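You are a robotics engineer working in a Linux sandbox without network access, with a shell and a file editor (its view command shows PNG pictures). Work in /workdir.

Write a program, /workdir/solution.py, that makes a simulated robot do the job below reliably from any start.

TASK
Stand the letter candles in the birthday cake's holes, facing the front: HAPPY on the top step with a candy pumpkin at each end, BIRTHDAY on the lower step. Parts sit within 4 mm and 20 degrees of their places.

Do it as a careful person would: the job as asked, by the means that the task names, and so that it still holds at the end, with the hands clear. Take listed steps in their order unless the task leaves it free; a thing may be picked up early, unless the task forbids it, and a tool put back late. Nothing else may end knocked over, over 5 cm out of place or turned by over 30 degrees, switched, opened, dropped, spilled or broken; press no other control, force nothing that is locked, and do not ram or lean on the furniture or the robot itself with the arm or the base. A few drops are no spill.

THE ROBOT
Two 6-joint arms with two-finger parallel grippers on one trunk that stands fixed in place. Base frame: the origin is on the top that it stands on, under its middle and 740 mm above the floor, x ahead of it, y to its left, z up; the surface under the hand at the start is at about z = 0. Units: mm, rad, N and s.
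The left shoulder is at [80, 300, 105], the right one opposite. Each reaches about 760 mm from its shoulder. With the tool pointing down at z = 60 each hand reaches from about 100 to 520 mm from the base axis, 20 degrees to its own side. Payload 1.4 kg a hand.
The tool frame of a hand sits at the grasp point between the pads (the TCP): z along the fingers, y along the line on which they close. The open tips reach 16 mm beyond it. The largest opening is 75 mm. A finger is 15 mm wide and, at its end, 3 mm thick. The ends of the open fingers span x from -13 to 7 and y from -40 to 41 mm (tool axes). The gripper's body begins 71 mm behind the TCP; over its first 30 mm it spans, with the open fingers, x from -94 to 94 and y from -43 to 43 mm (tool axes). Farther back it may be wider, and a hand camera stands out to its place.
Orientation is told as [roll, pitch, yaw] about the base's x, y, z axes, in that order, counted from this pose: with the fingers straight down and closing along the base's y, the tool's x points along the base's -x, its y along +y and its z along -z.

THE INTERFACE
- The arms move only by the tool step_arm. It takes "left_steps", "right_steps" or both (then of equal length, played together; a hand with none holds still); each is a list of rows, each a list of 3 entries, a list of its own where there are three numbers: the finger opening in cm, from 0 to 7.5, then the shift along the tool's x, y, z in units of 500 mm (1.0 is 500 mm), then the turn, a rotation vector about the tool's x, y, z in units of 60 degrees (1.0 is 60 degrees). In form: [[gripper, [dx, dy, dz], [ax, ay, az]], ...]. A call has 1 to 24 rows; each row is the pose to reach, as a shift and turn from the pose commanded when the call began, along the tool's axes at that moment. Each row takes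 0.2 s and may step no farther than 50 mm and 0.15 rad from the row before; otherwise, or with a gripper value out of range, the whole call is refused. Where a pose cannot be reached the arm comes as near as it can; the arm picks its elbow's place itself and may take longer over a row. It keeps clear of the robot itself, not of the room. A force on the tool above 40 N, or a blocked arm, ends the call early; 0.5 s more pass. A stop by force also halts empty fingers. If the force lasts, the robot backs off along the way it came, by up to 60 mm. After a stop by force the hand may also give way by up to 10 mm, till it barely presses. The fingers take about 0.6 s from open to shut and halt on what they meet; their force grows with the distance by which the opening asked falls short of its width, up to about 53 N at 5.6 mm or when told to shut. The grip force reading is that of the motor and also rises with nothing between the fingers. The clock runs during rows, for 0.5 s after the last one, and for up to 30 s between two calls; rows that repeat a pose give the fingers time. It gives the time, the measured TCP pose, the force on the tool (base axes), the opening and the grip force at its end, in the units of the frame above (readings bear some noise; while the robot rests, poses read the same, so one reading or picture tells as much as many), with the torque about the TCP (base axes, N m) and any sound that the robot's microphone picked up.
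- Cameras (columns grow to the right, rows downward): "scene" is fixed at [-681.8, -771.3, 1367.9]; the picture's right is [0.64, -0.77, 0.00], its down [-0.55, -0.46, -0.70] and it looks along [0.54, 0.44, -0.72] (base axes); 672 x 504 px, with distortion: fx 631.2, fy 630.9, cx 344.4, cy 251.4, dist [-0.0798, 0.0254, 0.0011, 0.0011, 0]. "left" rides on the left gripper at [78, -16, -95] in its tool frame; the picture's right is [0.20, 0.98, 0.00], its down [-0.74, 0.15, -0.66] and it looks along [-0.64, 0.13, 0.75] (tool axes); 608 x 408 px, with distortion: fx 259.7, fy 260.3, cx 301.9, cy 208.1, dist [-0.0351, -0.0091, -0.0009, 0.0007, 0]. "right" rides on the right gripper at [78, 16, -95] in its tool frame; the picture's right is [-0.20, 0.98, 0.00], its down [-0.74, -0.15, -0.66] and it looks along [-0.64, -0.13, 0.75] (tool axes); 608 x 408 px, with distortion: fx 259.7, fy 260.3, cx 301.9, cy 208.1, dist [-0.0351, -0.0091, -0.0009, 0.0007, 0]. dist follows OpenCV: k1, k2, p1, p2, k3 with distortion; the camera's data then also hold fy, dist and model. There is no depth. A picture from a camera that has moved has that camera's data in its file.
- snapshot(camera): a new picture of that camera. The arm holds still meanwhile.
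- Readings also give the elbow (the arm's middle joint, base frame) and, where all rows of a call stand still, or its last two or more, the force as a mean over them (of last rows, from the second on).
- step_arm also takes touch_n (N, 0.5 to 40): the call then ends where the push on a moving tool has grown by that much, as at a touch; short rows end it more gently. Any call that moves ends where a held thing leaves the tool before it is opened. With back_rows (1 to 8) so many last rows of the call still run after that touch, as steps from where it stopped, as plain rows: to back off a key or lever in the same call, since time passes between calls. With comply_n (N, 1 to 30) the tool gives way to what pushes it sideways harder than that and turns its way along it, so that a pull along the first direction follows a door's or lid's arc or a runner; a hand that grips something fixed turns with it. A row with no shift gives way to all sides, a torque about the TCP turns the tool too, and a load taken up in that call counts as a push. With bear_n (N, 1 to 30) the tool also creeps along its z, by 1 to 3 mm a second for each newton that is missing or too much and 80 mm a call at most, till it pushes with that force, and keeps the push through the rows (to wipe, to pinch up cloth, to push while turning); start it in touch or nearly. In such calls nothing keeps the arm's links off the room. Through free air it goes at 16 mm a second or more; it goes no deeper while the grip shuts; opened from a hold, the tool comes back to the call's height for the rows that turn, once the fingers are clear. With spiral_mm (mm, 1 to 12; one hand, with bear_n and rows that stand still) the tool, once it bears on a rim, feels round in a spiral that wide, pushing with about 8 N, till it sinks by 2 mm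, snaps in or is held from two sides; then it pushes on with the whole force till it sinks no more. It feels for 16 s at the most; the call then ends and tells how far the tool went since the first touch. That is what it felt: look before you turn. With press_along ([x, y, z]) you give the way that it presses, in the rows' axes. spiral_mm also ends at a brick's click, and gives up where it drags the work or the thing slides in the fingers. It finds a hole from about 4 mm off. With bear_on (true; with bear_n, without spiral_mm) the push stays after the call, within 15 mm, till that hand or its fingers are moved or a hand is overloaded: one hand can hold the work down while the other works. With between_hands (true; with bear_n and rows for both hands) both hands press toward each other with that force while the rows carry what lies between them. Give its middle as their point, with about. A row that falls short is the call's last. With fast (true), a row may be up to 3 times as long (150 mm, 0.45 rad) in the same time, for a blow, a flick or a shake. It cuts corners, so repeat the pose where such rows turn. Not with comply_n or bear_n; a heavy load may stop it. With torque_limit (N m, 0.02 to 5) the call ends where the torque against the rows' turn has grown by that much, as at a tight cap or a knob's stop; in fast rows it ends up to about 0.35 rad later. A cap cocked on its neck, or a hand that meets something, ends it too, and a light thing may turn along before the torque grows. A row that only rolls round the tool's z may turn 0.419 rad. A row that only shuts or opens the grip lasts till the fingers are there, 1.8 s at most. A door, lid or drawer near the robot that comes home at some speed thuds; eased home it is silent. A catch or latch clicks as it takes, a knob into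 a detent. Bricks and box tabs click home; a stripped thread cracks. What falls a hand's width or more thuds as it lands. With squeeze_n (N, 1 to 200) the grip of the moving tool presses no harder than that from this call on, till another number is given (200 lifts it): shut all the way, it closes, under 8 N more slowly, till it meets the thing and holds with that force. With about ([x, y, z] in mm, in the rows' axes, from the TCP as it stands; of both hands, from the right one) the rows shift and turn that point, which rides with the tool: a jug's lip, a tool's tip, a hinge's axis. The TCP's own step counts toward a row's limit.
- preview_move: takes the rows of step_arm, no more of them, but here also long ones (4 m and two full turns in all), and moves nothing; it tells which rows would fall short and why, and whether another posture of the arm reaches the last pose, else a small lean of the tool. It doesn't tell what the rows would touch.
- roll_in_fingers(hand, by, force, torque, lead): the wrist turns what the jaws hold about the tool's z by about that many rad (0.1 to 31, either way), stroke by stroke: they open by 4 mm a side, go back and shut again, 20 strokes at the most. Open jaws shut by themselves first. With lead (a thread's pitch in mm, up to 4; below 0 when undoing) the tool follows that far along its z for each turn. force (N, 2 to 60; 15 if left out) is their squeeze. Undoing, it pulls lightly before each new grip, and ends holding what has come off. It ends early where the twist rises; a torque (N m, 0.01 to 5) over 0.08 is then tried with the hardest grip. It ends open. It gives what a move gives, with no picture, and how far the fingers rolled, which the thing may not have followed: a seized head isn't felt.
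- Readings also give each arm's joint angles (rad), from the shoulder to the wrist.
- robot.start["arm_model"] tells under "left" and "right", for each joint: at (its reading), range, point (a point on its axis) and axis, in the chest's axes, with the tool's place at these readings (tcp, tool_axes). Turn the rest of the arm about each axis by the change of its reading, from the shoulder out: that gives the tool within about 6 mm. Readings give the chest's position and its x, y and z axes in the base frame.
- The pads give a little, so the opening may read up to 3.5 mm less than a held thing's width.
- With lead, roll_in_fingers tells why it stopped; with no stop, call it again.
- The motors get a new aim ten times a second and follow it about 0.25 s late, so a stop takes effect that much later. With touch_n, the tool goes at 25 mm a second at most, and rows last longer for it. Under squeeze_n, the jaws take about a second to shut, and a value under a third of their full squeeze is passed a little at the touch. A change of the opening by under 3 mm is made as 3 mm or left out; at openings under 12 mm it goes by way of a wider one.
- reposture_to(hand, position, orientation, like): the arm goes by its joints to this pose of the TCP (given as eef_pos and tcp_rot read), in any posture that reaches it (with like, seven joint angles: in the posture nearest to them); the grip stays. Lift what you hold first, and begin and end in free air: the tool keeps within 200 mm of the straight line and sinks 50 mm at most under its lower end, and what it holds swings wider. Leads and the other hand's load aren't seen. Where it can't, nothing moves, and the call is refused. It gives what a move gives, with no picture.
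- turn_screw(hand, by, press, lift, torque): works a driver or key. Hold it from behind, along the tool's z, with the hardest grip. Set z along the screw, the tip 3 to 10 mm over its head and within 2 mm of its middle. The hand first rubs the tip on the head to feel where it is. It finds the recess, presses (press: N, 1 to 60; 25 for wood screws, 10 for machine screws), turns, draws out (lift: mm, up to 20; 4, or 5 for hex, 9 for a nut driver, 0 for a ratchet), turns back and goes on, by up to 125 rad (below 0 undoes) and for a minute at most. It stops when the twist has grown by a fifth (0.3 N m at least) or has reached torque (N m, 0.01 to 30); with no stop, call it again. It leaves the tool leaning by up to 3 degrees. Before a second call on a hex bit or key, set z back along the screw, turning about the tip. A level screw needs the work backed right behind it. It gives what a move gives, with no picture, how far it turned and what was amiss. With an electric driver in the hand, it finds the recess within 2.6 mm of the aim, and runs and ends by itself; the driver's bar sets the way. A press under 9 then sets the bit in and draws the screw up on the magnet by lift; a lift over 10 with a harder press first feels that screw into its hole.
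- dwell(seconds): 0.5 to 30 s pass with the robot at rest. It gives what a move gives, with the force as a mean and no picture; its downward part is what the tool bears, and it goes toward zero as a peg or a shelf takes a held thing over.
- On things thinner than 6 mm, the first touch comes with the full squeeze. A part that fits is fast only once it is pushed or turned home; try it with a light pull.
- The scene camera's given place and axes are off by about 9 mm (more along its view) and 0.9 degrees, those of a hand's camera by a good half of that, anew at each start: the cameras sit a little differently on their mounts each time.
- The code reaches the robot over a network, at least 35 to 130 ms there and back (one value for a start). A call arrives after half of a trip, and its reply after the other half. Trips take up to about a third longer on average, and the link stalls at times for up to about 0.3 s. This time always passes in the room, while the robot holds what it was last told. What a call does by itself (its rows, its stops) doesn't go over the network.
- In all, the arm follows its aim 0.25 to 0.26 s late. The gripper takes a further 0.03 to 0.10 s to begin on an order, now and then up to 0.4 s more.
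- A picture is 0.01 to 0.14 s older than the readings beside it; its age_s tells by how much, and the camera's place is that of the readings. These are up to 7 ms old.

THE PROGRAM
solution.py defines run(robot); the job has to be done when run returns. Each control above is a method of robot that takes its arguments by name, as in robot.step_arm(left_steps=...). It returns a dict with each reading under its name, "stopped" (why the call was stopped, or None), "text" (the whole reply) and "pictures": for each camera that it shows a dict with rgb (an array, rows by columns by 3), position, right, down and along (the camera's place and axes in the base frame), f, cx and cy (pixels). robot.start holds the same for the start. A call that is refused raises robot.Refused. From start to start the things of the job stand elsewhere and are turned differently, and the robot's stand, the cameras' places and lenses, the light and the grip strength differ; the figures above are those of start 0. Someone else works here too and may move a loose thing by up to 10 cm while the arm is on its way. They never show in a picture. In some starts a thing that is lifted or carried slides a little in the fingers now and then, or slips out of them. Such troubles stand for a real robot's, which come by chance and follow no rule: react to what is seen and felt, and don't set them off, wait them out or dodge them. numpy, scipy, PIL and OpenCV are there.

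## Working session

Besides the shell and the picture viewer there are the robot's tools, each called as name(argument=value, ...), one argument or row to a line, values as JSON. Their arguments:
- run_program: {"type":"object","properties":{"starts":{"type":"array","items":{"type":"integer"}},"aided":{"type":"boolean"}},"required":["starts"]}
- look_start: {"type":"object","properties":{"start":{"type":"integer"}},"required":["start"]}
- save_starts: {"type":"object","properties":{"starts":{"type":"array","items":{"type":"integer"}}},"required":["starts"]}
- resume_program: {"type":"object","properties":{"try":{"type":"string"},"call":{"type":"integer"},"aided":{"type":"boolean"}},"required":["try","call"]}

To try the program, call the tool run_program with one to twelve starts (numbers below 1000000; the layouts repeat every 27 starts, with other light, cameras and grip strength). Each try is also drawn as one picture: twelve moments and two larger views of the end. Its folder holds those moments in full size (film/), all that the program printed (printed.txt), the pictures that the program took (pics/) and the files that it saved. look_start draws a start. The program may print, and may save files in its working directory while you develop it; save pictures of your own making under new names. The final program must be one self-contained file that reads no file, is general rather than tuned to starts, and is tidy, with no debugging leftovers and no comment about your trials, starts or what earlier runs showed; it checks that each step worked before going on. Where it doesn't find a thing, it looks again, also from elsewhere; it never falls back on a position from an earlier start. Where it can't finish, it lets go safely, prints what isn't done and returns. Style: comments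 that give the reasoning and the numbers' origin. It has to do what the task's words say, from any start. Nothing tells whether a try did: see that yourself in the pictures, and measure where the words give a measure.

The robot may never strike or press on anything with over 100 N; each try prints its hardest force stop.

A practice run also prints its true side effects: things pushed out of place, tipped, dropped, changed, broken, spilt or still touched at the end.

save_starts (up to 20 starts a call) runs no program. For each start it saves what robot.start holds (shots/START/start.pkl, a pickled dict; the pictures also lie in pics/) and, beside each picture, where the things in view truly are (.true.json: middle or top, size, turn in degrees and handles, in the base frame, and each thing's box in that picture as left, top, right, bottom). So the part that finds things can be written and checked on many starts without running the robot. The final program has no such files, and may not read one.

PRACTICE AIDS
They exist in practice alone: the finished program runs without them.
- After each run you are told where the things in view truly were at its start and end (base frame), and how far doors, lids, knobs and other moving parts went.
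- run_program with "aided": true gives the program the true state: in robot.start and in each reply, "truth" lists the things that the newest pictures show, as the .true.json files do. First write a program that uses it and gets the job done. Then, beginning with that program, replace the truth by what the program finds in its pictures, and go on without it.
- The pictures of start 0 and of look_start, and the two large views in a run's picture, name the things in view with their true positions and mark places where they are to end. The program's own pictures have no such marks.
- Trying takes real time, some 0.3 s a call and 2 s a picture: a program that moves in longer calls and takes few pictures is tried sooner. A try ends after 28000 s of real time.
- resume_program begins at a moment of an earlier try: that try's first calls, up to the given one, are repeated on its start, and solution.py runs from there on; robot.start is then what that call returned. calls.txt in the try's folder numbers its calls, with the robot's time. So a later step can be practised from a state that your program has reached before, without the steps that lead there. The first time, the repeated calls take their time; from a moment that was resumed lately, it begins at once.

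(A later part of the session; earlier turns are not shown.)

View /workdir/dev/last32.png

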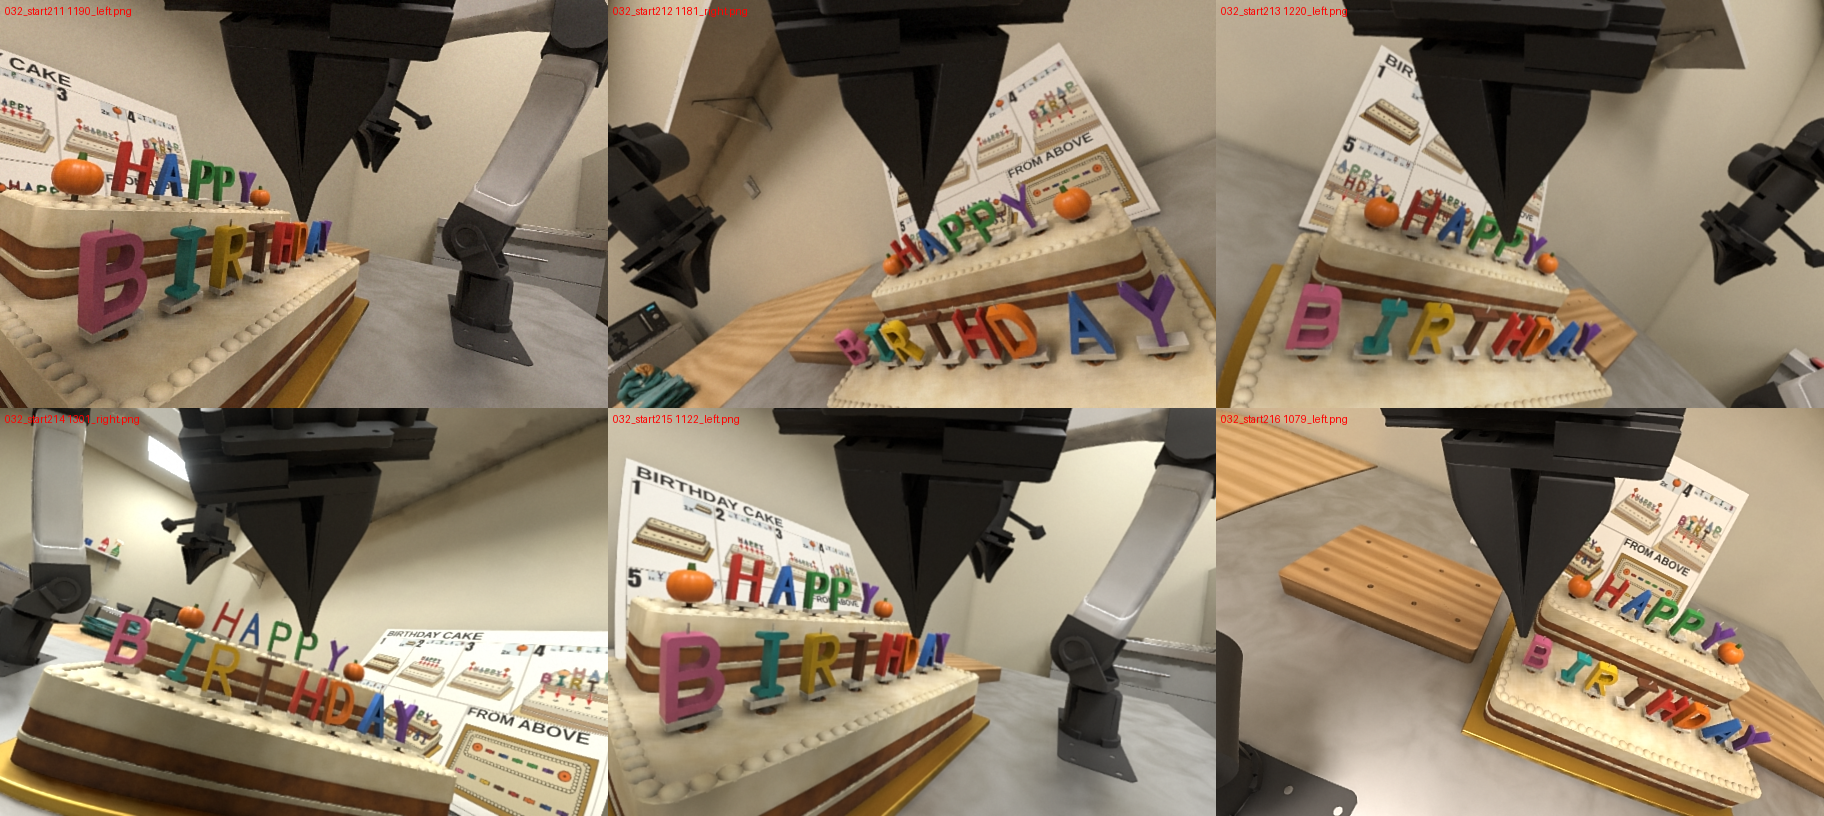

